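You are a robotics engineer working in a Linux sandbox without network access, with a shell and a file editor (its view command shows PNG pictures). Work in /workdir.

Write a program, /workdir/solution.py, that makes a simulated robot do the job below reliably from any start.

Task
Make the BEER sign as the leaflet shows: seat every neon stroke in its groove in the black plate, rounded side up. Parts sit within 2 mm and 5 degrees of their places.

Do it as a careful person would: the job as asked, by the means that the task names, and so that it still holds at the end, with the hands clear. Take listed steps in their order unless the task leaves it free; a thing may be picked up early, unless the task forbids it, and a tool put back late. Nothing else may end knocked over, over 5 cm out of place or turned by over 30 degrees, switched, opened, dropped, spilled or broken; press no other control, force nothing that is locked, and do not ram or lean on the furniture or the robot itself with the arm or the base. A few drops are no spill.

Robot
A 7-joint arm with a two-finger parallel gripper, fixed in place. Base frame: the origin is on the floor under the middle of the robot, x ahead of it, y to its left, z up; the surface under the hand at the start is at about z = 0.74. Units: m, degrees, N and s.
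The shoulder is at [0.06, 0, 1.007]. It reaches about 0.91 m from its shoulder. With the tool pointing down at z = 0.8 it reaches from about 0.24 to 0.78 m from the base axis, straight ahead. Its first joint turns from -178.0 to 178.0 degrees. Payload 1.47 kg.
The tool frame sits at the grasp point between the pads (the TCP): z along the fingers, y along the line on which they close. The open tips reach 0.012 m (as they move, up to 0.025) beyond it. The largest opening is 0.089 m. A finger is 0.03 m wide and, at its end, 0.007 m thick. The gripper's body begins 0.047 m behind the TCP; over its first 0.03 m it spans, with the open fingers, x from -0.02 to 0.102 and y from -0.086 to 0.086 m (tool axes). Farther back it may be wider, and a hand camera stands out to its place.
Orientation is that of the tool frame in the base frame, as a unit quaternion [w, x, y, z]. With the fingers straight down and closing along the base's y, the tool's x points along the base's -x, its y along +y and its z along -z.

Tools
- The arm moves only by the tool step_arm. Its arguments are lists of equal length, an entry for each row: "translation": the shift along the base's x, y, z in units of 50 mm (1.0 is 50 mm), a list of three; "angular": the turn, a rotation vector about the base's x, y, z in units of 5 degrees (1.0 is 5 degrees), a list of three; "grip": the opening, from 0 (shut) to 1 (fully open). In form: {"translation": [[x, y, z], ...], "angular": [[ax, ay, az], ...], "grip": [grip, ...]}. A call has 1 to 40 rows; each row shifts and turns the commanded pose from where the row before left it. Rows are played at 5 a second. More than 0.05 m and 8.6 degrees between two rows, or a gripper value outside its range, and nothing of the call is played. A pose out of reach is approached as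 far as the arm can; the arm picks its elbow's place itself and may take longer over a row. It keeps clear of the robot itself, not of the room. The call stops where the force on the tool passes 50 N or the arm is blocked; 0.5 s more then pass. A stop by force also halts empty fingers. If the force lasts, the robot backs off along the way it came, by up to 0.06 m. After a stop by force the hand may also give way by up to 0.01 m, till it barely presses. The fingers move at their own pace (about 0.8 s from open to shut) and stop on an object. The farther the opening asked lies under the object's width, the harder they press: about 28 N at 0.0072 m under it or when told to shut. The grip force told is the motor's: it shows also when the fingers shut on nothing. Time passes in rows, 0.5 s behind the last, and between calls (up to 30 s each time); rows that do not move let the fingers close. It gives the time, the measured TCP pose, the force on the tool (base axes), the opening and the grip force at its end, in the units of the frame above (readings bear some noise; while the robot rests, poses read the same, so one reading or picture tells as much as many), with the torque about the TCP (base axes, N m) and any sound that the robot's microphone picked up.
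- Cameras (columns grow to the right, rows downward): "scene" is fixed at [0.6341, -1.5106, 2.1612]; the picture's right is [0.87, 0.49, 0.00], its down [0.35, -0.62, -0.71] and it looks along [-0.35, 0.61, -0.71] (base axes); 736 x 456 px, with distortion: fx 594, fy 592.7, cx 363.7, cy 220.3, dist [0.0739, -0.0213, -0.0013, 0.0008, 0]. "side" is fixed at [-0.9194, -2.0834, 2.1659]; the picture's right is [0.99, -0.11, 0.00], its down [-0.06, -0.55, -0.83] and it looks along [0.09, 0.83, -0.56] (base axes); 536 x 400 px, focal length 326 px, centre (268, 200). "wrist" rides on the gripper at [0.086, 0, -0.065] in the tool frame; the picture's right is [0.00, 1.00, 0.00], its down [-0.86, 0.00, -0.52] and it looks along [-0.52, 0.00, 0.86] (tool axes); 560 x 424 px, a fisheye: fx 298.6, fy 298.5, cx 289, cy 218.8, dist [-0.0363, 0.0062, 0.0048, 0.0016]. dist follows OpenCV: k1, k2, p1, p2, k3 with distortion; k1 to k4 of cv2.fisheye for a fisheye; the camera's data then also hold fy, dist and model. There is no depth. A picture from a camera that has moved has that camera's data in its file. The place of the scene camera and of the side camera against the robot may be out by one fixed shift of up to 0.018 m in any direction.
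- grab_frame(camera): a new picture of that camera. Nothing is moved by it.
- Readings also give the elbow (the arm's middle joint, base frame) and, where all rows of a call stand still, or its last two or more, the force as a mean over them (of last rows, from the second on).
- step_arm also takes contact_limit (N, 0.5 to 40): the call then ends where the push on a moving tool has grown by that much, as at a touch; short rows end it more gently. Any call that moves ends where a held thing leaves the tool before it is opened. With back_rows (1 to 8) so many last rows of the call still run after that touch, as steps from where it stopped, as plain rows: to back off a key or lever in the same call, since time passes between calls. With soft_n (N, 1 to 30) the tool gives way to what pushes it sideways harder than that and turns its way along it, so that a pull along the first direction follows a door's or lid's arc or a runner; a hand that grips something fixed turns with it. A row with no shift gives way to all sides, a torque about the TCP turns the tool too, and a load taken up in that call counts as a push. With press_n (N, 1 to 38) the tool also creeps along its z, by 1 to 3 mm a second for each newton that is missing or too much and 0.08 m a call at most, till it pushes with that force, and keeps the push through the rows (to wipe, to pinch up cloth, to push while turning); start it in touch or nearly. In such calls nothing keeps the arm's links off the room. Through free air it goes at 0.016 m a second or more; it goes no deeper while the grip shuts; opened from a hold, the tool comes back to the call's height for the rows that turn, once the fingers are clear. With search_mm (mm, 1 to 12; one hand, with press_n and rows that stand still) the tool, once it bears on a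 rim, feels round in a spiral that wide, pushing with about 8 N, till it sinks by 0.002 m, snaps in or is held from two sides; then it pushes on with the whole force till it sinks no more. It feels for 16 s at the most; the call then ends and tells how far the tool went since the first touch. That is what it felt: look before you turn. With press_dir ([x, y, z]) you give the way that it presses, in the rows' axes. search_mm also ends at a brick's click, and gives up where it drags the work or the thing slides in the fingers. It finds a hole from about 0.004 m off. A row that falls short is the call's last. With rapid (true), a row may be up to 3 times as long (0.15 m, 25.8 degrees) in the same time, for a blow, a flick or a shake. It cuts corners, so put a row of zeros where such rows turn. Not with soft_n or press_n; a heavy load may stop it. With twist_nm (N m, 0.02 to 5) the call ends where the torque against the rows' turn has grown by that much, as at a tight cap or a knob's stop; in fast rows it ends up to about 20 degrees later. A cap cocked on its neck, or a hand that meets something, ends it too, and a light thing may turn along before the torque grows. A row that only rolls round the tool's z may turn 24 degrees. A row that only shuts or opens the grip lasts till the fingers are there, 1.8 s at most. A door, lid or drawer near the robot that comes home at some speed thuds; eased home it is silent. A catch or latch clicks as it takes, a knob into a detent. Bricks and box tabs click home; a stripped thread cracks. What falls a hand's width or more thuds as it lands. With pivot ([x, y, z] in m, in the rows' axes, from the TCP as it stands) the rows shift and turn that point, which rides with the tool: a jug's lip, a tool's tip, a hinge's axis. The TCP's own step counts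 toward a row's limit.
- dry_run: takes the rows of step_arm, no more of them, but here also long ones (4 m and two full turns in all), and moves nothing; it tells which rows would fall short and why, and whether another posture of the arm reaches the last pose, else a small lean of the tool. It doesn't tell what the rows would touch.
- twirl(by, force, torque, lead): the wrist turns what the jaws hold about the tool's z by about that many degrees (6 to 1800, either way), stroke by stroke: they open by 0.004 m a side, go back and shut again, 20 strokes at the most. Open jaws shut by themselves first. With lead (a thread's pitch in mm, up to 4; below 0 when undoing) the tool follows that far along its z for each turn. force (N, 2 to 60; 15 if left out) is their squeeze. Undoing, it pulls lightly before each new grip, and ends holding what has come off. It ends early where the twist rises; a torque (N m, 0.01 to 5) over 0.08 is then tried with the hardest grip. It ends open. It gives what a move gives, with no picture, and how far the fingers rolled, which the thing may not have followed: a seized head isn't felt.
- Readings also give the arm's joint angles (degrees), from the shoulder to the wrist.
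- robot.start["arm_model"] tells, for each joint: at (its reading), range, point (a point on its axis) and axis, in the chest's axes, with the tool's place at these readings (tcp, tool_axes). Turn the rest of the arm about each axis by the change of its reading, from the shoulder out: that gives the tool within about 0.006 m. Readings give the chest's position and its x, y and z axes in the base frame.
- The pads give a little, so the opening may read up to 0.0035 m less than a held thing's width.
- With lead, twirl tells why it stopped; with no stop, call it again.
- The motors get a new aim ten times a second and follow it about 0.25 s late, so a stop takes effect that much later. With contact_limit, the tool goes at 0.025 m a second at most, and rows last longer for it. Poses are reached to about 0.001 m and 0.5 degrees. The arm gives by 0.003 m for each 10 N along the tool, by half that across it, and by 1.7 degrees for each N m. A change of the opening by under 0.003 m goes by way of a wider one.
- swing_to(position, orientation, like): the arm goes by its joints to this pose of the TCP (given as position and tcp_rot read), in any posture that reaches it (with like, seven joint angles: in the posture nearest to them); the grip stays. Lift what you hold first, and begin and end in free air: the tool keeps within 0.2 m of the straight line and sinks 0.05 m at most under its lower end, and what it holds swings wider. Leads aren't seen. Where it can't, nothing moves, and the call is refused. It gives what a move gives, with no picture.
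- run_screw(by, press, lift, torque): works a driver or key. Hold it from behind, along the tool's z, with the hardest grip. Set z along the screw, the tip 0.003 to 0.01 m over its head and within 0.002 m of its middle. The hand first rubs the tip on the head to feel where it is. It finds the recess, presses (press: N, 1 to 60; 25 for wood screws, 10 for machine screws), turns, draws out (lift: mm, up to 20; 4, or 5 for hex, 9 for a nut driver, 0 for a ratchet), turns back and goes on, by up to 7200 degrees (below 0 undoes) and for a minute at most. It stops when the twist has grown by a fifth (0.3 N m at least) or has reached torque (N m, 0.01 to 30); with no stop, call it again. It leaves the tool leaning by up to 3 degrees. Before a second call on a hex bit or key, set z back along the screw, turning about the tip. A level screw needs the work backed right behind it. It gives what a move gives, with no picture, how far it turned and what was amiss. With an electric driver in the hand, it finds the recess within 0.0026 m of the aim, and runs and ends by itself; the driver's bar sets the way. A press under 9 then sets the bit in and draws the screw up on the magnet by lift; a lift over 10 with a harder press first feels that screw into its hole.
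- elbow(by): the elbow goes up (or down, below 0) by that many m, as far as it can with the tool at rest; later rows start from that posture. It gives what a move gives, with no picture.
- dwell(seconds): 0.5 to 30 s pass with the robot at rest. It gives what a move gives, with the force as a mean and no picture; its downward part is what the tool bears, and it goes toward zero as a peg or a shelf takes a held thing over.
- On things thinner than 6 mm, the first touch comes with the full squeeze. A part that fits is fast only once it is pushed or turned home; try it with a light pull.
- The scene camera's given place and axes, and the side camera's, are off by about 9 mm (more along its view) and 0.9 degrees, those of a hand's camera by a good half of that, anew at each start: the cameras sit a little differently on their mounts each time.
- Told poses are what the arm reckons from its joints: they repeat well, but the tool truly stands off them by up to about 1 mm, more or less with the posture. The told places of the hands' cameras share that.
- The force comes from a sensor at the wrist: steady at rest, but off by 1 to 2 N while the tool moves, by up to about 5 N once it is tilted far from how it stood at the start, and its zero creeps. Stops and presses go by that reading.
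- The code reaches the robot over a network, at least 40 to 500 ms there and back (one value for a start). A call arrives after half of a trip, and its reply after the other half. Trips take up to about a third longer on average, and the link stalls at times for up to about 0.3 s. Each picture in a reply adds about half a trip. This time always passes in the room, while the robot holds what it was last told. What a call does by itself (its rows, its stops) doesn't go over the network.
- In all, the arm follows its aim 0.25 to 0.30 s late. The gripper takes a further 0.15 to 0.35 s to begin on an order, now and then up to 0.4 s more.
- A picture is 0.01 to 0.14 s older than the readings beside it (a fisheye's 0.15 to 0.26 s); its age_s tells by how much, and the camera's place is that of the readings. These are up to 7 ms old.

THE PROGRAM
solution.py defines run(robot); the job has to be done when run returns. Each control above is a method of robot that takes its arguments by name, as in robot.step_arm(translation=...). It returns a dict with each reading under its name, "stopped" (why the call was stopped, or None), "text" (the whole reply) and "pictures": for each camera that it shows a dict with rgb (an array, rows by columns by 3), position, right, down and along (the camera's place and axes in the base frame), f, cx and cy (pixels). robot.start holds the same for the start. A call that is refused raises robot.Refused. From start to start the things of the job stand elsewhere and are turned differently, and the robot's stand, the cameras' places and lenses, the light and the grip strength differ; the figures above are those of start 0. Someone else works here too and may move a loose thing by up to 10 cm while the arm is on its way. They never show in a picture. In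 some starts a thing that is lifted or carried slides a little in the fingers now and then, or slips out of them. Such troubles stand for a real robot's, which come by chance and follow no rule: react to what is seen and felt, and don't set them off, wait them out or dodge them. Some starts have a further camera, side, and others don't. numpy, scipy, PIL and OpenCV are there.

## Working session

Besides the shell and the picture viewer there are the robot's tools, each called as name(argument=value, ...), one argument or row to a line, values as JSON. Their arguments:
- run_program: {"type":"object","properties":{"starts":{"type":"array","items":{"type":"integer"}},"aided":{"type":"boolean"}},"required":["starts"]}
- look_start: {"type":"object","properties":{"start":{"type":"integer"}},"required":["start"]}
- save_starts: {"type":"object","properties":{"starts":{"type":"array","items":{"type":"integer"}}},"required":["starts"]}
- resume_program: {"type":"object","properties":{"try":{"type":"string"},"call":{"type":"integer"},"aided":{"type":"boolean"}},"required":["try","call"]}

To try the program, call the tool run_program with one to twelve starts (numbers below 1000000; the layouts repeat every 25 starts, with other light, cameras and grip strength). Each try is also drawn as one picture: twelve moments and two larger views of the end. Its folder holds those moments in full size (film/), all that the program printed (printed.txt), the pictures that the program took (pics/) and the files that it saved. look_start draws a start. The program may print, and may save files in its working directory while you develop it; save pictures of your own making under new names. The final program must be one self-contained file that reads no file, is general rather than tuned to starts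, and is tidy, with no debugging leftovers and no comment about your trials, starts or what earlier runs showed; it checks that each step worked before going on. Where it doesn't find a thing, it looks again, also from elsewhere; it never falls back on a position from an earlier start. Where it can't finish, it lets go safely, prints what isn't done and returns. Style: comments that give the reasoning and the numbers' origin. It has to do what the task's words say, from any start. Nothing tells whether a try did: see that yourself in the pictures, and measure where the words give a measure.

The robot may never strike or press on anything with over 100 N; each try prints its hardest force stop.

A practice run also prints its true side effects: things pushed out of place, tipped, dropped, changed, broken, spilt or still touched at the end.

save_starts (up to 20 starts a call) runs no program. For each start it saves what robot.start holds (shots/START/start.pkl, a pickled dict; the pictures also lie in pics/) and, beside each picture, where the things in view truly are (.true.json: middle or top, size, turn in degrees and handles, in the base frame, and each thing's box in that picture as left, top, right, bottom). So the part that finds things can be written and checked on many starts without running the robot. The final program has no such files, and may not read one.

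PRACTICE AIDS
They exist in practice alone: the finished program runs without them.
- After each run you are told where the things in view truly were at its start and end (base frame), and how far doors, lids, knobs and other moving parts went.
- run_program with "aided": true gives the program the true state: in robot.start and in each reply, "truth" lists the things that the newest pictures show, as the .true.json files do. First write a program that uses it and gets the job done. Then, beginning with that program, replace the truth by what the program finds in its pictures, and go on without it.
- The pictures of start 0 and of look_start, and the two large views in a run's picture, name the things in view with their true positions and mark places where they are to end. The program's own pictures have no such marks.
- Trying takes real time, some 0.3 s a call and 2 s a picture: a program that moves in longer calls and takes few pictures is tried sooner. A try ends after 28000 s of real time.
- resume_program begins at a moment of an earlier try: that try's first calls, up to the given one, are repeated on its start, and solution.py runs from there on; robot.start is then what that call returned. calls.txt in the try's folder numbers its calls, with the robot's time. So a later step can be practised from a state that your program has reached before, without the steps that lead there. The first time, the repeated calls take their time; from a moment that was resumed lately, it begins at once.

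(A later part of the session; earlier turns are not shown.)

resume_program(
  try="011_start3",
  call=43,
  aided=true,
)

```text
start 3: the program ran to its end; ended at 544 s after 166 calls; force stops 0; side effects: none; picture: runs/012_start3/film.png
truly, at the start (base frame, m): white neon upright middle [0.34, 0.231, 0.748], turned -172.0 degrees; white neon upright middle [0.412, 0.29, 0.748], turned -97.0 degrees; white neon upright middle [0.479, 0.257, 0.748], turned -99.0 degrees; white neon upright middle [0.681, 0.262, 0.748], turned 25.0 degrees; white neon bow middle [0.541, 0.238, 0.748], turned 159.0 degrees; white neon bow middle [0.403, 0.379, 0.748], turned 125.0 degrees; white neon bow middle [0.565, -0.372, 0.748], turned 26.0 degrees; short white neon bar middle [0.357, -0.303, 0.748], turned -36.0 degrees; short white neon bar middle [0.35, -0.241, 0.748], turned 51.0 degrees; short white neon bar middle [0.452, -0.413, 0.748], turned -30.0 degrees; short white neon bar middle [0.278, -0.106, 0.748], turned 155.0 degrees; short white neon bar middle [0.58, -0.265, 0.748], turned -102.0 degrees; short white neon bar middle [0.421, -0.231, 0.748], turned 101.0 degrees; white neon leg middle [0.473, -0.23, 0.748], turned -80.0 degrees; long blue neon line middle [0.472, 0.182, 0.748], turned -3.0 degrees; long blue neon line middle [0.269, -0.294, 0.748], turned 86.0 degrees
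truly, at the end (base frame, m): white neon upright middle [0.34, 0.231, 0.748], turned -172.0 degrees; white neon upright middle [0.412, 0.29, 0.748], turned -97.0 degrees; white neon upright middle [0.473, 0.258, 0.744], turned -100.0 degrees; white neon upright middle [0.683, 0.258, 0.744], turned 25.0 degrees; white neon bow middle [0.541, 0.238, 0.748], turned 159.0 degrees; white neon bow middle [0.403, 0.379, 0.748], turned 125.0 degrees; white neon bow middle [0.565, -0.372, 0.748], turned 26.0 degrees; short white neon bar middle [0.357, -0.303, 0.748], turned -36.0 degrees; short white neon bar middle [0.454, -0.409, 0.744], turned -30.0 degrees; short white neon bar middle [0.278, -0.106, 0.748], turned 155.0 degrees; short white neon bar middle [0.578, -0.265, 0.744], turned -101.0 degrees; short white neon bar middle [0.421, -0.231, 0.748], turned 101.0 degrees; white neon leg middle [0.476, -0.23, 0.744], turned -80.0 degrees; long blue neon line middle [0.472, 0.182, 0.748], turned -3.0 degrees; long blue neon line middle [0.269, -0.294, 0.748], turned 86.0 degrees; orange neon arc middle [0.55, 0.411, 0.748], turned 143.0 degrees
```

```bash
cd /workdir && wc -l src/*.py && ./lg 012_start3 | cut -c1-220 | head -120
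```

```text
  219 src/a_geom.py
  147 src/b_arm.py
  301 src/c_view.py
  239 src/d_find.py
   51 src/dev.py
  289 src/e_plan.py
  450 src/f_job.py
   24 src/x1.py
 1720 total
[4] == knocked upright expected axis [0.89 0.45 -0]
[10] inspect upright [(0.72, 90), (0.57, -90), (0.11, 0)]
[10] at [685.19 253.06 744.02] lying axis [-0.9 -0.43 0] 0.84 0.84 ('true', [0.685, 0.252, 0.744], 25.0, 90)
[10] WRONG SIDE
[13] stand up 0.07
[20] inspect upright [(0.66, 90), (0.6, -90), (0.28, 0)]
[20] at [682.22 258.56 744.02] lying axis [-0.91 -0.42 0] 0.85 0.85 ('true', [0.682, 0.258, 0.744], 25.0, 90)
[23] stand up 0.27
[30] inspect upright [(0.71, 90), (0.63, -90), (0.34, 0)]
[30] at [684.45 254.06 744.02] lying axis [0.91 0.42 -0] 0.84 0.84 ('true', [0.685, 0.254, 0.744], 25.0, 90)
[33] stand up 0.27
[38] == knocked bar expected axis [-0.21 -0.98 0]
[44] inspect bar [(0.67, -90), (0.4, 90), (0.34, 0)]
[44] at [569.02 -263.07 744.02] lying axis [-0.2 -0.98 -0] 0.82 0.83 ('true', [0.569, -0.263, 0.744], -102.0, 90)
[47] stand up 0.27
[54] inspect bar [(0.68, -90), (0.4, 90), (0.3, 0)]
[54] at [573.32 -264.2 744.02] lying axis [-0.2 -0.98 -0] 0.78 0.8 ('true', [0.574, -0.264, 0.744], -101.0, 90)
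[57] stand up 0.37
[64] inspect bar [(0.66, -90), (0.37, 90), (0.32, 0)]
[64] at [577.42 -265.12 744.02] lying axis [-0.2 -0.98 -0] 0.78 0.78 ('true', [0.578, -0.265, 0.744], -101.0, 90)
[68] == knocked leg expected axis [0.21 -0.98 -0]
[74] inspect leg [(0.53, 90), (0.51, -90), (0.34, 0)]
[74] at [462.71 -232.14 744.02] lying axis [-0.18 0.98 0] 0.73 0.73 ('true', [0.462, -0.232, 0.744], -80.0, 90)
[74] WRONG SIDE
[77] stand up 0.27
[84] inspect leg [(0.63, -90), (0.44, 90), (0.33, 0)]
[84] at [467.01 -231.9 744.02] lying axis [0.18 -0.98 -0] 0.73 0.73 ('true', [0.467, -0.232, 0.744], -80.0, 90)
[87] stand up 0.37
[94] inspect leg [(0.6, -90), (0.46, 90), (0.36, 0)]
[94] at [471.45 -230.68 744.03] lying axis [0.18 -0.98 -0] 0.72 0.72 ('true', [0.472, -0.231, 0.744], -80.0, 90)
[97] stand up 0.37
[102] == knocked upright expected axis [0.17 0.98 -0]
[108] inspect upright [(0.57, -90), (0.43, 90), (0.35, 0)]
[108] at [488.79 255.14 744.03] lying axis [0.17 0.99 -0] 0.72 0.72 ('true', [0.489, 0.255, 0.744], -99.0, 90)
[111] stand up 0.37
[118] inspect upright [(0.59, -90), (0.44, 90), (0.3, 0)]
[118] at [483.26 256.23 744.02] lying axis [0.17 0.99 0] 0.73 0.73 ('true', [0.483, 0.256, 0.744], -100.0, 90)
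[121] stand up 0.27
[128] inspect upright [(0.58, -90), (0.4, 90), (0.27, 0)]
[128] at [477.96 256.87 744.02] lying axis [0.18 0.98 0] 0.73 0.73 ('true', [0.478, 0.257, 0.744], -100.0, 90)
[131] stand up 0.27
[136] == knocked bar expected axis [0.9 -0.44 -0]
[142] inspect bar [(0.58, -90), (0.55, 90), (0.31, 0)]
[142] at [447.1 -422.04 744.03] lying axis [0.87 -0.5 -0] 0.8 0.8 ('true', [0.447, -0.422, 0.744], -30.0, 90)
[145] stand up 0.47
[152] inspect bar [(0.61, -90), (0.49, 90), (0.28, 0)]
[152] at [449.64 -418.02 744.03] lying axis [0.87 -0.5 -0] 0.75 0.75 ('true', [0.45, -0.418, 0.744], -30.0, 90)
[155] stand up 0.27
[162] inspect bar [(0.58, -90), (0.5, 90), (0.29, 0)]
[162] at [452.05 -413.88 744.02] lying axis [0.87 -0.5 -0] 0.8 0.82 ('true', [0.452, -0.414, 0.744], -30.0, 90)
[165] stand up 0.27
Not done: upright of the B, upright of the first E, upright of the second E, upright of the R, upper bow of the B, lower bow of the B, bow of the R, leg of the R, top bar of the first E, middle bar of the first E, bottom
```

```bash
cd /workdir && cat src/a_geom.py src/b_arm.py
```

```text
from functools import lru_cache

import cv2
import numpy as np
from scipy.spatial import cKDTree
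from scipy.spatial.transform import Rotation

inv = np.linalg.inv
norm = np.linalg.norm


# ---------------------------------------------------------------------------
# Poses
# ---------------------------------------------------------------------------

def pose(x=0.0, y=0.0, z=0.0, rx=0.0, ry=0.0, rz=0.0):
    """A 4 x 4 pose from a shift and a rotation vector."""
    T = np.eye(4)
    T[:3, :3] = cv2.Rodrigues(np.radians([rx, ry, rz]))[0]
    T[:3, 3] = x, y, z
    return T


def moved(T, points):
    return np.asarray(points) @ T[:3, :3].T + T[:3, 3]


def raised(T, by):
    return pose(z=by) @ T


def rotvec(T):
    return Rotation.from_matrix(T[:3, :3]).as_rotvec(degrees=True)


def bearing(v):
    return np.degrees(np.arctan2(v[1], v[0]))


def heading(angle):
    return np.array([np.cos(np.radians(angle)), np.sin(np.radians(angle)), 0.0])


def wrap(angle):
    return (angle + 180.0) % 360.0 - 180.0


def unit(v):
    return v / np.maximum(norm(v, axis=-1, keepdims=True), 1e-9)


UP = np.array([0.0, 0.0, 1.0])
FINGERS_DOWN = pose(rx=180)
HALF_TURN = pose(rz=180)


# ---------------------------------------------------------------------------
# The kit: sizes as measured on the strokes and the plate
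# ---------------------------------------------------------------------------

WIDTH, HEIGHT = 8.0, 16.0       # cross-section of the neon strip
PLATE_TOP = 12.0                # over the table: 2 of mat and 10 of plate
GROOVE_DEPTH = 5.0
WALL_SEEN = 4.5                 # the dark band that a groove's wall shows

# Cross-section (sideways, up): a foot with a 1 mm lead-in, flat flanks, a round top.
PROFILE = np.array([(3.0, 0.0), (4.0, 1.0), (4.0, 4.5), (4.0, 8.0)]
                   + [(4 * np.cos(a), 12 + 4 * np.sin(a)) for a in np.linspace(0, np.pi, 11)]
                   + [(-4.0, 8.0), (-4.0, 4.5), (-4.0, 1.0), (-3.0, 0.0), (-1.0, 0.0), (1.0, 0.0)])


class Shape:
    """One kind of stroke: PROFILE swept along a centre line in the plane z = 0."""

    def __init__(self, name, colour, length, curve=None):
        self.name, self.colour, self.length = name, colour, length
        self.straight = curve is None
        self.curve = curve or (lambda s: np.c_[s, 0 * s, 0 * s])
        self.line = self.stations(0.5)[0]
        self.middle = self.line.mean(0)
        self.tree = cKDTree(self.line[:, :2])

    def stations(self, step):
        """Points of the centre line from end to end, their tangents and left normals."""
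        s = np.linspace(-0.5, 0.5, int(self.length / step) + 2) * self.length
        along = unit(self.curve(s + 0.01) - self.curve(s - 0.01))
        return self.curve(s), along, np.cross(UP, along)

    def skin(self, step):
        """Surface points, one ring of PROFILE for each station."""
        centre, _, left = self.stations(step)
        return centre[:, None] + left[:, None] * PROFILE[:, :1] + UP * PROFILE[:, 1:]

    def contains(self, points):
        side, index = self.tree.query(points[..., :2], distance_upper_bound=WIDTH)
        z = points[..., 2]
        return ((np.hypot(side, np.maximum(z - 12, 0)) < 3.7) & (z > 0.5)
                & (index > 0) & (index < len(self.line) - 1))


BOW_RADIUS, BOW_LEG, ARC_RADIUS = 17.5, 19.0, 128.0


def bow_curve(s):
    """A U about the centre of its bend, open towards -x."""
    a = np.clip(s / BOW_RADIUS, -np.pi / 2, np.pi / 2)
    return np.c_[BOW_RADIUS * np.cos(a) - abs(s - a * BOW_RADIUS), BOW_RADIUS * np.sin(a), 0 * s]


def arc_curve(s):
    """An arc through the origin that bulges towards +y."""
    return ARC_RADIUS * np.c_[np.sin(s / ARC_RADIUS), np.cos(s / ARC_RADIUS) - 1, 0 * s]


UPRIGHT = Shape("upright", "white", 90.0)
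BOW = Shape("bow", "white", np.pi * BOW_RADIUS + 2 * BOW_LEG, bow_curve)
LEG = Shape("leg", "white", 50.0)
BAR = Shape("bar", "white", 38.5)
LINE = Shape("line", "blue", 280.0)
ARC = Shape("arc", "orange", 219.0, arc_curve)
SHAPES = (UPRIGHT, BOW, LEG, BAR, LINE, ARC)


# A straight stroke on its side, in a level frame on the ground under its middle: round side to -y.
LYING = pose(0, HEIGHT / 2, WIDTH / 2, rx=90)


class Stroke:
    """One stroke and its pose."""

    def __init__(self, shape, place):
        self.shape, self.pose = shape, place
        self.support = 1.0      # the share of its outline that can be made out where it is

    @property
    def lying(self):
        return self.pose[2, 2] < 0.5

    @property
    def posture(self):
        """Its pose in a frame on the ground under its middle."""
        return LYING if self.lying else pose(*-self.shape.middle)

    @property
    def middle(self):
        return moved(self.pose, self.shape.middle + HEIGHT / 2 * UP)

    @property
    def core(self):
        """Points from which the stroke's surface is about half its width away."""
        return moved(self.pose, np.vstack([self.shape.line[6:-6:2] + z * UP for z in (4, 8, 12)]))

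    @property
    def bottom(self):
        return self.core[:, 2].min() - WIDTH / 2

    def pieces(self):
        """The stroke as a row of convex sets of points."""
        rings = moved(self.pose, self.shape.skin(8.0))
        return np.concatenate([rings[:-1], rings[1:]], 1)


class Groove:
    """Where a stroke belongs. Plate frame: on its top face, x along the word, y up the letters."""

    def __init__(self, name, shape, x, y, turn):
        self.name, self.shape = name, shape
        self.seat = pose(x, y, -GROOVE_DEPTH, rz=turn)


# In the order of the leaflet's steps 2 to 6.
GROOVES = (
    [Groove(f"upright of the {letter}", UPRIGHT, x, 0, 90)
     for letter, x in (("B", -134), ("first E", -60), ("second E", 14), ("R", 88))]
    + [Groove("upper bow of the B", BOW, -107.5, 23.5, 0),
       Groove("lower bow of the B", BOW, -107.5, -23.5, 0),
       Groove("bow of the R", BOW, 114.5, 23.5, 0),
       Groove("leg of the R", LEG, 119, -25, -56)]
    + [Groove(f"{row} bar of the {letter}", BAR, x, y, 0)
       for letter, x in (("first E", -33.25), ("second E", 40.75))
       for row, y in (("top", 41), ("middle", 0), ("bottom", -41))]
    + [Groove("upper blue line", LINE, 0, 69, 0), Groove("lower blue line", LINE, 0, -69, 0),
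       Groove("upper orange arc", ARC, 0, ARC_RADIUS, 0),
       Groove("lower orange arc", ARC, 0, -ARC_RADIUS, 180)])


def plate_distance(points):
    """How far points lie outside the plate: a 320 x 170 board across a disc of radius 143."""
    x, y = abs(points[..., 0]), abs(points[..., 1])
    return np.minimum(np.maximum(x - 160, y - 85), np.hypot(x, y) - 143)


def plate_rims():
    """Points on the plate's outline and on the grooves' rims, and the way each wall faces."""
    points, faces = [], []
    for side in (-1, 1):
        rim = [((160, y, 0), (1, 0, 0)) for y in range(-65, 66, 5)]
        rim += [((k * x, 85, 0), (0, 1, 0)) for x in range(122, 143, 5) for k in (-1, 1)]
        rim += [(143 * heading(a), heading(a)) for a in np.linspace(40, 140, 40)]
        points.append(side * np.array([r[0] for r in rim]))
        faces.append(side * np.array([r[1] for r in rim]))
    outline = sum(map(len, points))
    for groove in GROOVES:
        centre, along, left = groove.shape.stations(4.0)
        inner, across = slice(1, -1), np.array([[-2.0], [0.0], [2.0]])
        # A groove leaves 0.3 beside its stroke and 0.6 at each end.
        rim = [centre[inner] + 4.3 * left[inner], centre[inner] - 4.3 * left[inner],
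               centre[0] - 0.6 * along[0] + across * left[0],
               centre[-1] + 0.6 * along[-1] + across * left[-1]]
        face = [-left[inner], left[inner], [along[0]] * 3, [-along[-1]] * 3]
        points.append(moved(raised(groove.seat, GROOVE_DEPTH), np.vstack(rim)))
        faces.append(np.vstack(face) @ groove.seat[:3, :3].T)
    points = np.vstack(points)
    return points, np.vstack(faces), np.arange(len(points)) < outline


RIMS, RIM_FACES, RIM_IS_OUTLINE = plate_rims()


# ---------------------------------------------------------------------------
# The arm
# ---------------------------------------------------------------------------

SHOULDER = np.array([60.0, 0.0, 1007.0])
FULL_OPENING = 88.7
NOMINAL_CAMERA = np.array([86.3, 0.0, -64.8])     # its told place in the tool frame


def tip_depth(opening):
    """How far the tips reach beyond the TCP: they ride on 55 mm links, 12 open and 25 at most."""
    return np.sqrt(55.0 ** 2 - (opening / 2 - 8.9) ** 2) - 30.1


def split(tool):
    """A tool pose as the bearing of its x axis and a lean (a level rotation vector) after that."""
    axis = np.cross(-UP, tool[:3, 2])
    lean = unit(axis) * np.degrees(np.arctan2(norm(axis), -tool[2, 2]))
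    return bearing((pose(0, 0, 0, *-lean) @ tool)[:3, 0]), lean


def twist(tool):
    """About what the last joint reads at this pose: 0 with the camera on the far side."""
    return wrap(bearing(tool[:3, 3] - SHOULDER) - split(tool)[0])


def spare_reach(tool):
    """By how much the pose lies inside the arm's reach.

    From the arm model: the sixth joint is 247 behind the TCP and 76 off the tool's axis,
    and the two long links add up to 649. Folded up, the hand stays 180 from the shoulder.
    """
    wrist = tool[:3, 3] - 247 * tool[:3, 2] - SHOULDER
    along = wrist @ tool[:3, 2]
    across = np.sqrt(max(wrist @ wrist - along ** 2, 0.0))
    return min(649 - np.hypot(along, across - 76), norm(wrist[:2]) - 170)


def facing(way):
    return pose(*(SHOULDER + 330 * heading(way)), rz=way) @ FINGERS_DOWN


class Setback(Exception):
    """A step did not have its effect."""


class Arm:
    """Moves the tool to poses in the base frame and keeps the last readings."""

    def __init__(self, robot):
        self.robot = robot
        self.read(robot.start)
        self.aim = self.tool.copy()     # the commanded pose, from which rows count
        self.grip = self.opening
        self.holding = False

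    def read(self, reply):
        self.reply = reply
        self.tool = pose(*1000 * np.array(reply["position"]))
        self.tool[:3, :3] = Rotation.from_quat(np.roll(reply["tcp_rot"], -1)).as_matrix()
        self.opening = 1000 * reply["grip_width"]
        self.force = np.array(reply.get("mean force", reply["ft_force"]))

    def path(self, goal, step=40.0, start=None):
        """Poses on the straight way to goal, turning so that the last joint stays in range."""
        if start is None:
            start, joint = self.aim, self.reply["joint angles"][6]
            twist0 = joint + wrap(twist(start) - joint)
        else:
            twist0 = twist(start)
        (_, lean0), (_, lean1) = split(start), split(goal)
        p0, p1 = start[:3, 3] - SHOULDER, goal[:3, 3] - SHOULDER
        yaw0, yaw1 = bearing(p0) - twist0, bearing(p1) - twist(goal)
        turn = np.hypot(yaw1 - yaw0, norm(lean1 - lean0))
        count = int(max(norm(p1 - p0) / step, turn / 6.5)) + 1
        nearest = min(norm(p0[:2]), norm(p1[:2]), 260.0)    # bend round the robot's own base
        poses = []
        for f in np.arange(1, count + 1) / count:
            p = p0 + f * (p1 - p0)
            p[:2] *= max(1.0, nearest / norm(p[:2]))
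            poses.append(pose(*(SHOULDER + p), *(lean0 + f * (lean1 - lean0)))
                         @ pose(rz=yaw0 + f * (yaw1 - yaw0)) @ FINGERS_DOWN)
        return poses

    def play(self, poses, **options):
        """Send poses as rows. False if the arm stopped or fell short on the way."""
        rows = []
        for before, after in zip([self.aim] + poses, poses):
            shift, turn = after[:3, 3] - before[:3, 3], rotvec(after @ inv(before))
            parts = int(max(norm(shift) / 48, norm(turn) / 8.3)) + 1    # the limits of one row
            rows += [((shift / parts / 50).tolist(), (turn / parts / 5).tolist())] * parts
        for first in range(0, len(rows), 40):
            shifts, turns = zip(*rows[first:first + 40])
            grip = [float(np.clip(self.grip / FULL_OPENING, 0, 1))] * len(shifts)
            self.read(self.robot.step_arm(translation=list(shifts), angular=list(turns),
                                          grip=grip, **options))
            stopped = self.reply["stopped"] or "out of reach" in self.reply["text"]
            slipped = self.holding and (self.opening < 4 or "left the tool" in self.reply["text"])
            if stopped or slipped:
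                self.aim = self.tool.copy()
                if slipped:
                    self.holding = False
                    raise Setback("the stroke slipped out of the fingers")
                return False
        self.aim = poses[-1].copy()
        return True

    def push(self, *goals, step=2.0, rest=0, **options):
        """Aim at each goal in turn, then rest for so many rows. In touch, 1 of miss makes about 3 N."""
        poses = self.path(goals[0], step)
        for goal in goals[1:]:
            poses += self.path(goal, step, poses[-1])
        return self.play(poses + poses[-1:] * rest, **options)

    def move(self, *goals, grip=None, step=40.0, rest=0):
        """The same through free air, where a miss tells how far the aim has strayed."""
        if grip is not None:
            self.grip = grip
        arrived = self.push(*goals, step=step, rest=rest)
        # Half of a miss is taken for a lasting offset, the rest for the joints' friction.
        miss = np.r_[self.tool[:3, 3] - self.aim[:3, 3], rotvec(self.tool @ inv(self.aim))] / 2
        self.aim[:3, :3] = pose(*miss)[:3, :3] @ self.aim[:3, :3]
        self.aim[:3, 3] += miss[:3]
        return arrived

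        self.grip = opening
        self.play([self.aim])

    def wound_up(self):
        """Whether the elbow, which the arm places by itself, has strayed far to one side."""
        joints = self.reply["joint angles"]
        return abs(joints[0] - bearing(self.tool[:3, 3] - SHOULDER)) > 60 or abs(joints[2]) > 80

    def face(self, way):
        """Hold the hand high in free air on this bearing, with the elbow straight above the arm."""
        goal = facing(way)
        try:
            self.read(self.robot.swing_to(
                position=(goal[:3, 3] / 1000).tolist(),
                orientation=np.roll(Rotation.from_matrix(goal[:3, :3]).as_quat(), 1).tolist(),
                like=[float(way), 0, 0, 120, 0, 60, 0]))
            self.aim = self.tool.copy()
        except self.robot.Refused:
            self.move(goal, rest=2)
```

```bash
cd /workdir && cat src/e_plan.py
```

```text
# ---------------------------------------------------------------------------
# Planning: where to hold a stroke, and how to get there
# ---------------------------------------------------------------------------

TIP_HEIGHT = 6.3        # tips over a held stroke's foot: they must stay out of the 5 deep groove
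CARRY_HEIGHT = 29.0     # a carried stroke's foot over the table; seated strokes reach to 23
FINGER_HALF, FINGER_THICKNESS = 15.0, 7.5
RIGHTING_OPENING = 34.0 # leaves a lying stroke room to turn up between the fingers


def span(low, high, step):
    return np.linspace(low, high, int(abs(high - low) / step) + 2)


@lru_cache
def hand_points(opening):
    """The hand above the fingers, in the tool frame: the links, the body with the camera, the wrist."""
    links = [box((-18, 0, 18), span(-half, half, 18), heights) for half, heights in (
        (opening / 2 + 22, (-18,)), (opening / 2 + 42, (-34,)), (opening / 4.4 + 66, (-52, -72, -95)))]
    return np.vstack(links + [box(span(-40, 114, 20), span(-42, 42, 20), span(-47, -115, 25)),
                              box(span(-55, 55, 25), span(-55, 55, 25), span(-130, -320, 40))])


def finger_points(width, opening):
    """The outline of the room that the fingers' ends sweep between these two openings."""
    across = span(width / 2, opening / 2 + FINGER_THICKNESS, 4)
    return box(span(-FINGER_HALF, FINGER_HALF, 4), np.r_[across, -across], tip_depth(width) - np.array([0, 8, 16]))


class Grasp:
    """A way to hold a stroke. site lies on the ground, midway between the fingers, x along them.

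    tips is the height of the fingers' lowest corner, play how much wider they are before they shut.
    """

    def __init__(self, site, width, cost, seats=False, pitch=0.0, roll=0.0, tips=2.0, play=9.0):
        self.width, self.opening, self.seats = width, width + play, seats
        # Rolled fingers tilt the stroke as they shut, so that costs more than pitched ones.
        self.cost = cost + (not seats) * (8 + abs(pitch) / 10 + abs(roll) / 4 + tips + (9 - play))
        self.pads = site @ pose(z=9)
        tips += abs(np.sin(np.radians([pitch, roll]))) @ [FINGER_HALF, self.opening / 2 + FINGER_THICKNESS]
        # Pitched fingers hold with their lower corners, so those go to the site.
        self.tool = (site @ pose(np.clip(-pitch / 3.5, -8, 8), 0, tips, rx=roll) @ pose(ry=pitch)
                     @ FINGERS_DOWN @ pose(z=-tip_depth(width)))


def grasp_sites(shape):
    """(site, width, cost, whether upright fingers can seat the stroke so) for a kind of stroke.

    To be seated, a stroke must show a cut end to the camera, which sees up to 100 along the tool's x.
    """
    turns = (np.eye(4), HALF_TURN)
    if shape is BOW:
        # Across both legs; or, just to fetch it, by one leg or between a leg's end and the bend.
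        sites = [(pose(x=-6), 2 * BOW_RADIUS + WIDTH, 0, True)]
        for side in (-1, 1):
            sites += [(pose(-12, BOW_RADIUS * side), WIDTH, 1, False),
                      (pose(rz=41.5 * side), 50.2, 2, False), (pose(1.25, 7 * side, rz=90), 40.5, 3, False)]
        return [(site @ turn, *rest) for site, *rest in sites for turn in turns]
    if shape is ARC:
        # Flat pads span the curve, which adds 0.8 to the width.
        return [(pose(y=-ARC_RADIUS, rz=np.degrees(-way * s / ARC_RADIUS)) @ pose(y=ARC_RADIUS - 0.4) @ turn,
                 WIDTH + 0.8, abs(s) / 15, s > 0)
                for s in (8, 22, 36, -20) for way, turn in zip((1, -1), turns)]
    offsets = {UPRIGHT: (0, 14, -14, 27, -27), LEG: (0, -7, -14), BAR: (-3, -9, 1), LINE: (50, 65, 80, 25, 0, -30)}
    sites = [(turn @ pose(x=x), WIDTH, rank / 2, shape.length / 2 - x < 100)
             for rank, x in enumerate(offsets[shape]) for turn in turns]
    if shape.length < FULL_OPENING - 20:
        sites += [(turn @ pose(rz=90), shape.length, 1.5, False) for turn in turns]
    return sites


@lru_cache
def grasps(shape, lying):
    """All ways to hold a stroke, the best first. Leaning adds reach; high tips and little play need less room."""
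    sites = grasp_sites(shape)
    if lying:
        sites = [(inv(LYING) @ site, max(width, HEIGHT), cost, False) for site, width, cost, _ in sites]
    ways = []
    for site, width, cost, seats in sites:
        ways += seats * [Grasp(site, width, cost, True, tips=TIP_HEIGHT)]
        ways += [Grasp(site, width, cost, False, pitch, roll) for pitch in range(-40, 41, 8)
                 for roll in ((0, 7, -7, 14, -14) if width < 10 else (0,))]
        ways += [Grasp(site, width, cost, tips=tips, play=4.0) for tips in ((2, 4) if lying else (2, 7, 10, 12.5))]
    if shape is BOW:
        # No finger fits between the two bows of the B, so one is seated by a leg. The leg is shorter
        # than a finger is wide; pitched by 22, the inner finger passes over the bend.
        ways += [Grasp(pose(-11, BOW_RADIUS * side), WIDTH, 1, True, -22, tips=TIP_HEIGHT - 0.3) for side in (-1, 1)]
    return sorted(ways, key=lambda grasp: grasp.cost)


def slid(shape, pivot, by):
    """The change of pose of a stroke that slides so far between the pads, whose frame on it is pivot."""
    if shape is ARC:
        return pose(y=-ARC_RADIUS, rz=np.degrees(by / ARC_RADIUS)) @ pose(y=ARC_RADIUS)
    return pivot @ pose(x=by) @ inv(pivot)


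def level(place, grasp):
    """A held stroke's pose without its tilt, taken out about its foot under the pads."""
    foot = grasp.pads[:3, 3] * [1, 1, 0]
    return pose(*moved(place, foot), rz=bearing(place[:3, 0])) @ pose(*-foot)


class Room:
    """What is known of the work place, in the base frame."""

    def __init__(self, plate):
        self.plate, self.table = plate, raised(plate, -PLATE_TOP)
        self.leaflet = self.table @ pose(y=160)     # until it is seen: as near as the mat lets it stand
        self.reels, self.loose = [], []
        self.seated = {}                            # the stroke for each groove that is done
        self.tried = []                             # grasps that did not do for the present groove

    @property
    def strokes(self):
        return self.loose + list(self.seated.values())

    def follow_plate(self, plate, near):
        """The plate lies loose on its mat: take its new pose if it has clearly moved near this point."""
        change = inv(self.plate) @ plate
        change = self.plate @ pose(*change[:2, 3], rz=bearing(change[:3, 0])) @ inv(self.plate)
        points = near + box((-30, 30), (-30, 30), (0,))
        if norm(moved(change, points) - points, axis=1).max() > 1.5:
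            dbg('!! plate moved', six(inv(self.plate) @ plate))
            self.plate = change @ self.plate
            for stroke in self.seated.values():
                stroke.pose = change @ stroke.pose

    def on_plate(self, core):
        return plate_distance(moved(inv(self.plate), core)).min() < WIDTH / 2 + 2

    def headroom(self, points):
        """How far these points keep over the table, the mat and the plate."""
        local = moved(inv(self.table), points)
        ground = np.where(plate_distance(moved(inv(self.plate), points)) < 1, PLATE_TOP, 2 * (mat_distance(local) < 0))
        return (local[:, 2] - ground).min()

    def is_bare(self, points, gap, margin):
        """Whether these points are over the bare table and keep a margin from other strokes."""
        local = moved(inv(self.table), points)
        return (mat_distance(local).min() > 8 and table_distance(local).max() < -25
                and plate_distance(moved(inv(self.plate), points)).min() > 8
                and gap(points) > margin and self.clearance(points) > 15)

    def clearance(self, points):
        """How far these points keep from the leaflet, the reels and the robot's own base."""
        x, y, z = moved(inv(self.leaflet), points).T
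        face = (z * LEAFLET_RIDGE - y * LEAFLET_HEIGHT) / np.hypot(LEAFLET_RIDGE, LEAFLET_HEIGHT)
        gaps = [np.max([abs(x) - LEAFLET_HALF, face, z - LEAFLET_HEIGHT], axis=0),
                norm((points - SHOULDER)[:, :2], axis=1) - 85]
        gaps += [np.maximum(norm((points - reel)[:, :2], axis=1) - REEL_RADIUS, z - REEL_HEIGHT)
                 for reel in self.reels]
        return np.min(gaps)

    def allows(self, tool, opening=0.0, margin=6.0):
        if spare_reach(tool) < 6 or abs(twist(tool)) > 160:
            return False
        hand = moved(tool, hand_points(opening))
        return self.clearance(hand) > margin and hand[:, 2].min() > self.table[2, 3] + CARRY_HEIGHT

    def others(self, stroke):
        """A function that tells how far points keep from all strokes but this one."""
        cores = [s.core for s in self.strokes if s is not stroke]
        tree = cKDTree(np.vstack(cores + [SHOULDER]))
        return lambda points: tree.query(points)[0].min() - WIDTH / 2

    def seat_for(self, groove, grasp, gap):
        """The seated pose to aim at with this grasp, or None if the hand has no room there."""
        turns = (np.eye(4), HALF_TURN) if groove.shape.straight else (np.eye(4),)
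        fingers = finger_points(grasp.width, grasp.width + 5)
        seats = [self.plate @ groove.seat @ turn for turn in turns]
        seats = [seat for seat in seats if self.allows(seat @ grasp.tool, grasp.opening)
                 and gap(moved(seat @ grasp.tool, fingers)) > 1.0]
        return min(seats, key=lambda seat: abs(twist(seat @ grasp.tool)), default=None)

    def beside(self, stroke, grasp, seat):
        """A pose on the plate's flat top right by the groove, on the side with more room."""
        shifts = [(6, 7), (6, -7)] if stroke.shape is BOW else [(0, 9), (0, -9)]
        gap, fingers = self.others(stroke), moved(grasp.tool, finger_points(grasp.width, grasp.width + 5))
        return max((seat @ pose(x, y, GROOVE_DEPTH) for x, y in shifts),
                   key=lambda p: min(gap(moved(p, fingers)), 10) + 3 * min(gap(Stroke(stroke.shape, p).core), 8))

    def best_grasp(self, stroke, groove, gap, to_seat=False):
        """(cost, grasp, seat) for a stroke, or None. seat is None if it must be taken anew on the way."""
        best = None
        for grasp in grasps(stroke.shape, stroke.lying):
            if (best and grasp.cost > best[0]) or (to_seat and not grasp.seats):
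                break
            tool = stroke.pose @ grasp.tool
            if not self.allows(tool, grasp.opening):
                continue
            fingers = moved(tool, finger_points(grasp.width, grasp.opening))
            room = gap(fingers)
            if room < 0.7 or self.headroom(fingers) < 0.3:
                continue
            seat = self.seat_for(groove, grasp, gap) if grasp.seats else None
            cost = (grasp.cost + 10 * (grasp.seats and seat is None) + (twist(tool) / 130) ** 2
                    + max(0.0, 4 - room) + 6 * self.tried.count(grasp))
            if not (to_seat and seat is None) and not (best and cost > best[0]):
                best = (cost, grasp, seat)
        return best

    def righting_tool(self, stroke, gap, margin=3.0):
        """The tool with its tips on the table and one pad 3 from a lying stroke's round side; or None."""
        ground = pose(*stroke.middle[:2], self.table[2, 3], rz=bearing(stroke.pose[:3, 0]))
        half = stroke.shape.length / 2
        swept = np.r_[box((-15, 0, 15), span(-19, 46, 5), (4,)), box(span(-half, half, 5), (-8, 0, 8, 16, 22), (4,))]
        tools = [ground @ pose(0, RIGHTING_OPENING / 2 - HEIGHT / 2 - 3, tip_depth(RIGHTING_OPENING), rz=turn)
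                 @ FINGERS_DOWN for turn in (0, 180)]
        tools = [tool for tool in tools if self.allows(tool, RIGHTING_OPENING, 20) and spare_reach(tool) > 20]
        if not self.is_bare(moved(ground, swept), gap, margin):
            return None
        return min(tools, key=lambda tool: abs(twist(tool)), default=None)

    def free_spot(self, stroke, grasp, groove):
        """A bare place on the table to set a held stroke down, where it can then be stood up or taken to be seated."""
        spots = moved(self.table, box(span(-520, 520, 25), span(-160, 200, 25), (0,)))
        spots = spots[np.argsort(norm(spots - stroke.middle, axis=1) + 1.5 * norm(spots - self.plate[:3, 3], axis=1))]
        gap, fingers = self.others(stroke), moved(grasp.tool, finger_points(grasp.width, grasp.opening))
        own = np.r_[stroke.shape.line[::8], fingers[::5]]
        if stroke.lying:    # room to either side, as it may turn over when let go
            own = np.r_[own + 50 * UP, own, own - 40 * UP]
        for margin in (22, 8):
            for spot in spots:
                for turn in (0, 30, -30, 60, -60, 90, -90, 135, -135, 180):
                    there = Stroke(stroke.shape, pose(*spot, rz=bearing(stroke.pose[:3, 0]) + turn) @ stroke.posture)
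                    if not (self.is_bare(moved(there.pose, own), gap, margin)
                            and self.allows(there.pose @ grasp.tool, grasp.opening)):
                        continue
                    plan = self.righting_tool(there, gap, margin) if stroke.lying else self.best_grasp(there, groove, gap, True)
                    if plan is not None:
                        return there.pose
        return None

    def way_out(self, stroke, groove):
        """The shortest shift that takes a hemmed-in stroke to where the fingers have room; or None."""
        gap, core = self.others(stroke), stroke.core
        least, lowest = min(gap(core), WIDTH / 2) - 1, min(self.headroom(core), WIDTH / 2) - 1
        ways = [heading(bearing(stroke.pose[:3, 0]) + turn) for turn in (0, 180, 90, -90, 30, -30, 150, -150, 60, -60, 120, -120)]
        for length in range(4, 61, 4):
            ways = [way for way in ways if gap(core + length * way) > least and self.headroom(core + length * way) > lowest
                    and table_distance(moved(inv(self.table), stroke.middle + length * way)) < -10]
            for way in ways:
                if self.best_grasp(Stroke(stroke.shape, pose(*length * way) @ stroke.pose), groove, gap):
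                    return (length + 3) * way
        return None

    def fingertips_on(self, point, way, near):
        """The tool with its shut tips on a point, turned little from the pose near; or None."""
        tools = [pose(*(point + tip_depth(0) * UP), rz=way + turn) @ FINGERS_DOWN for turn in (0, 180, 90, -90)]
        along, across = ([tool for tool in part if self.allows(tool)] for part in (tools[:2], tools[2:]))
        return min(along or across, key=lambda tool: abs(twist(tool) - twist(near)), default=None)

    def route(self, arm, goal, load=np.zeros((1, 3))):
        """The poses by way of which the hand, with these points of its load, gets to goal."""
        points = np.r_[hand_points(60.0), load]

        def room_on(stops):
            poses = [p for a, b in zip(stops, stops[1:]) for p in arm.path(b, 25, a)]
            return min(self.clearance(moved(p, points)) for p in poses)

        enough = min(15.0, *(self.clearance(moved(end, points)) - 1 for end in (arm.aim, goal)))
        height = max(arm.aim[2, 3], goal[2, 3]) - self.table[2, 3]
        spots = moved(self.table, box(span(-450, 450, 60), span(-150, 150, 50), (height,)))
        spots = spots[np.argsort(norm(spots - arm.aim[:3, 3], axis=1) + norm(spots - goal[:3, 3], axis=1))]
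        best = (room_on([arm.aim, goal]), [goal])
        for spot in spots:
            if best[0] >= enough:
                break
            # Go to a spot in the open without turning, turn there, and go on.
            stops = [pose(*(spot - end[:3, 3])) @ end for end in (arm.aim, goal)]
            stops = [stop @ pose(rz=np.clip(twist(stop), -155, 155) - twist(stop)) for stop in stops]
            if all(spare_reach(stop) > 6 for stop in stops):
                best = max(best, (room_on([arm.aim] + stops + [goal]), stops + [goal]), key=lambda r: r[0])
        return best[1]

    def viewpoint(self, point, distance, turn=0.0, slant=0.0):
        """A tool pose that shows a point clear of the fingers, at about this slant from straight down; or None."""
        way = bearing(point - SHOULDER) + turn
        for more in (0, 10, -10, -20, 20, -30, 30, -40, 40):
            # The middle of the picture's free part lies 15 off the tool's z, towards the fingers.
            tool = pose(rz=way) @ pose(ry=min(slant - 15 - more, 25)) @ FINGERS_DOWN
            tool[:3, 3] = point - moved(tool, NOMINAL_CAMERA + distance * pose(ry=-15)[:3, 2])
            if self.allows(tool, margin=25):
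                return tool
        return None
```

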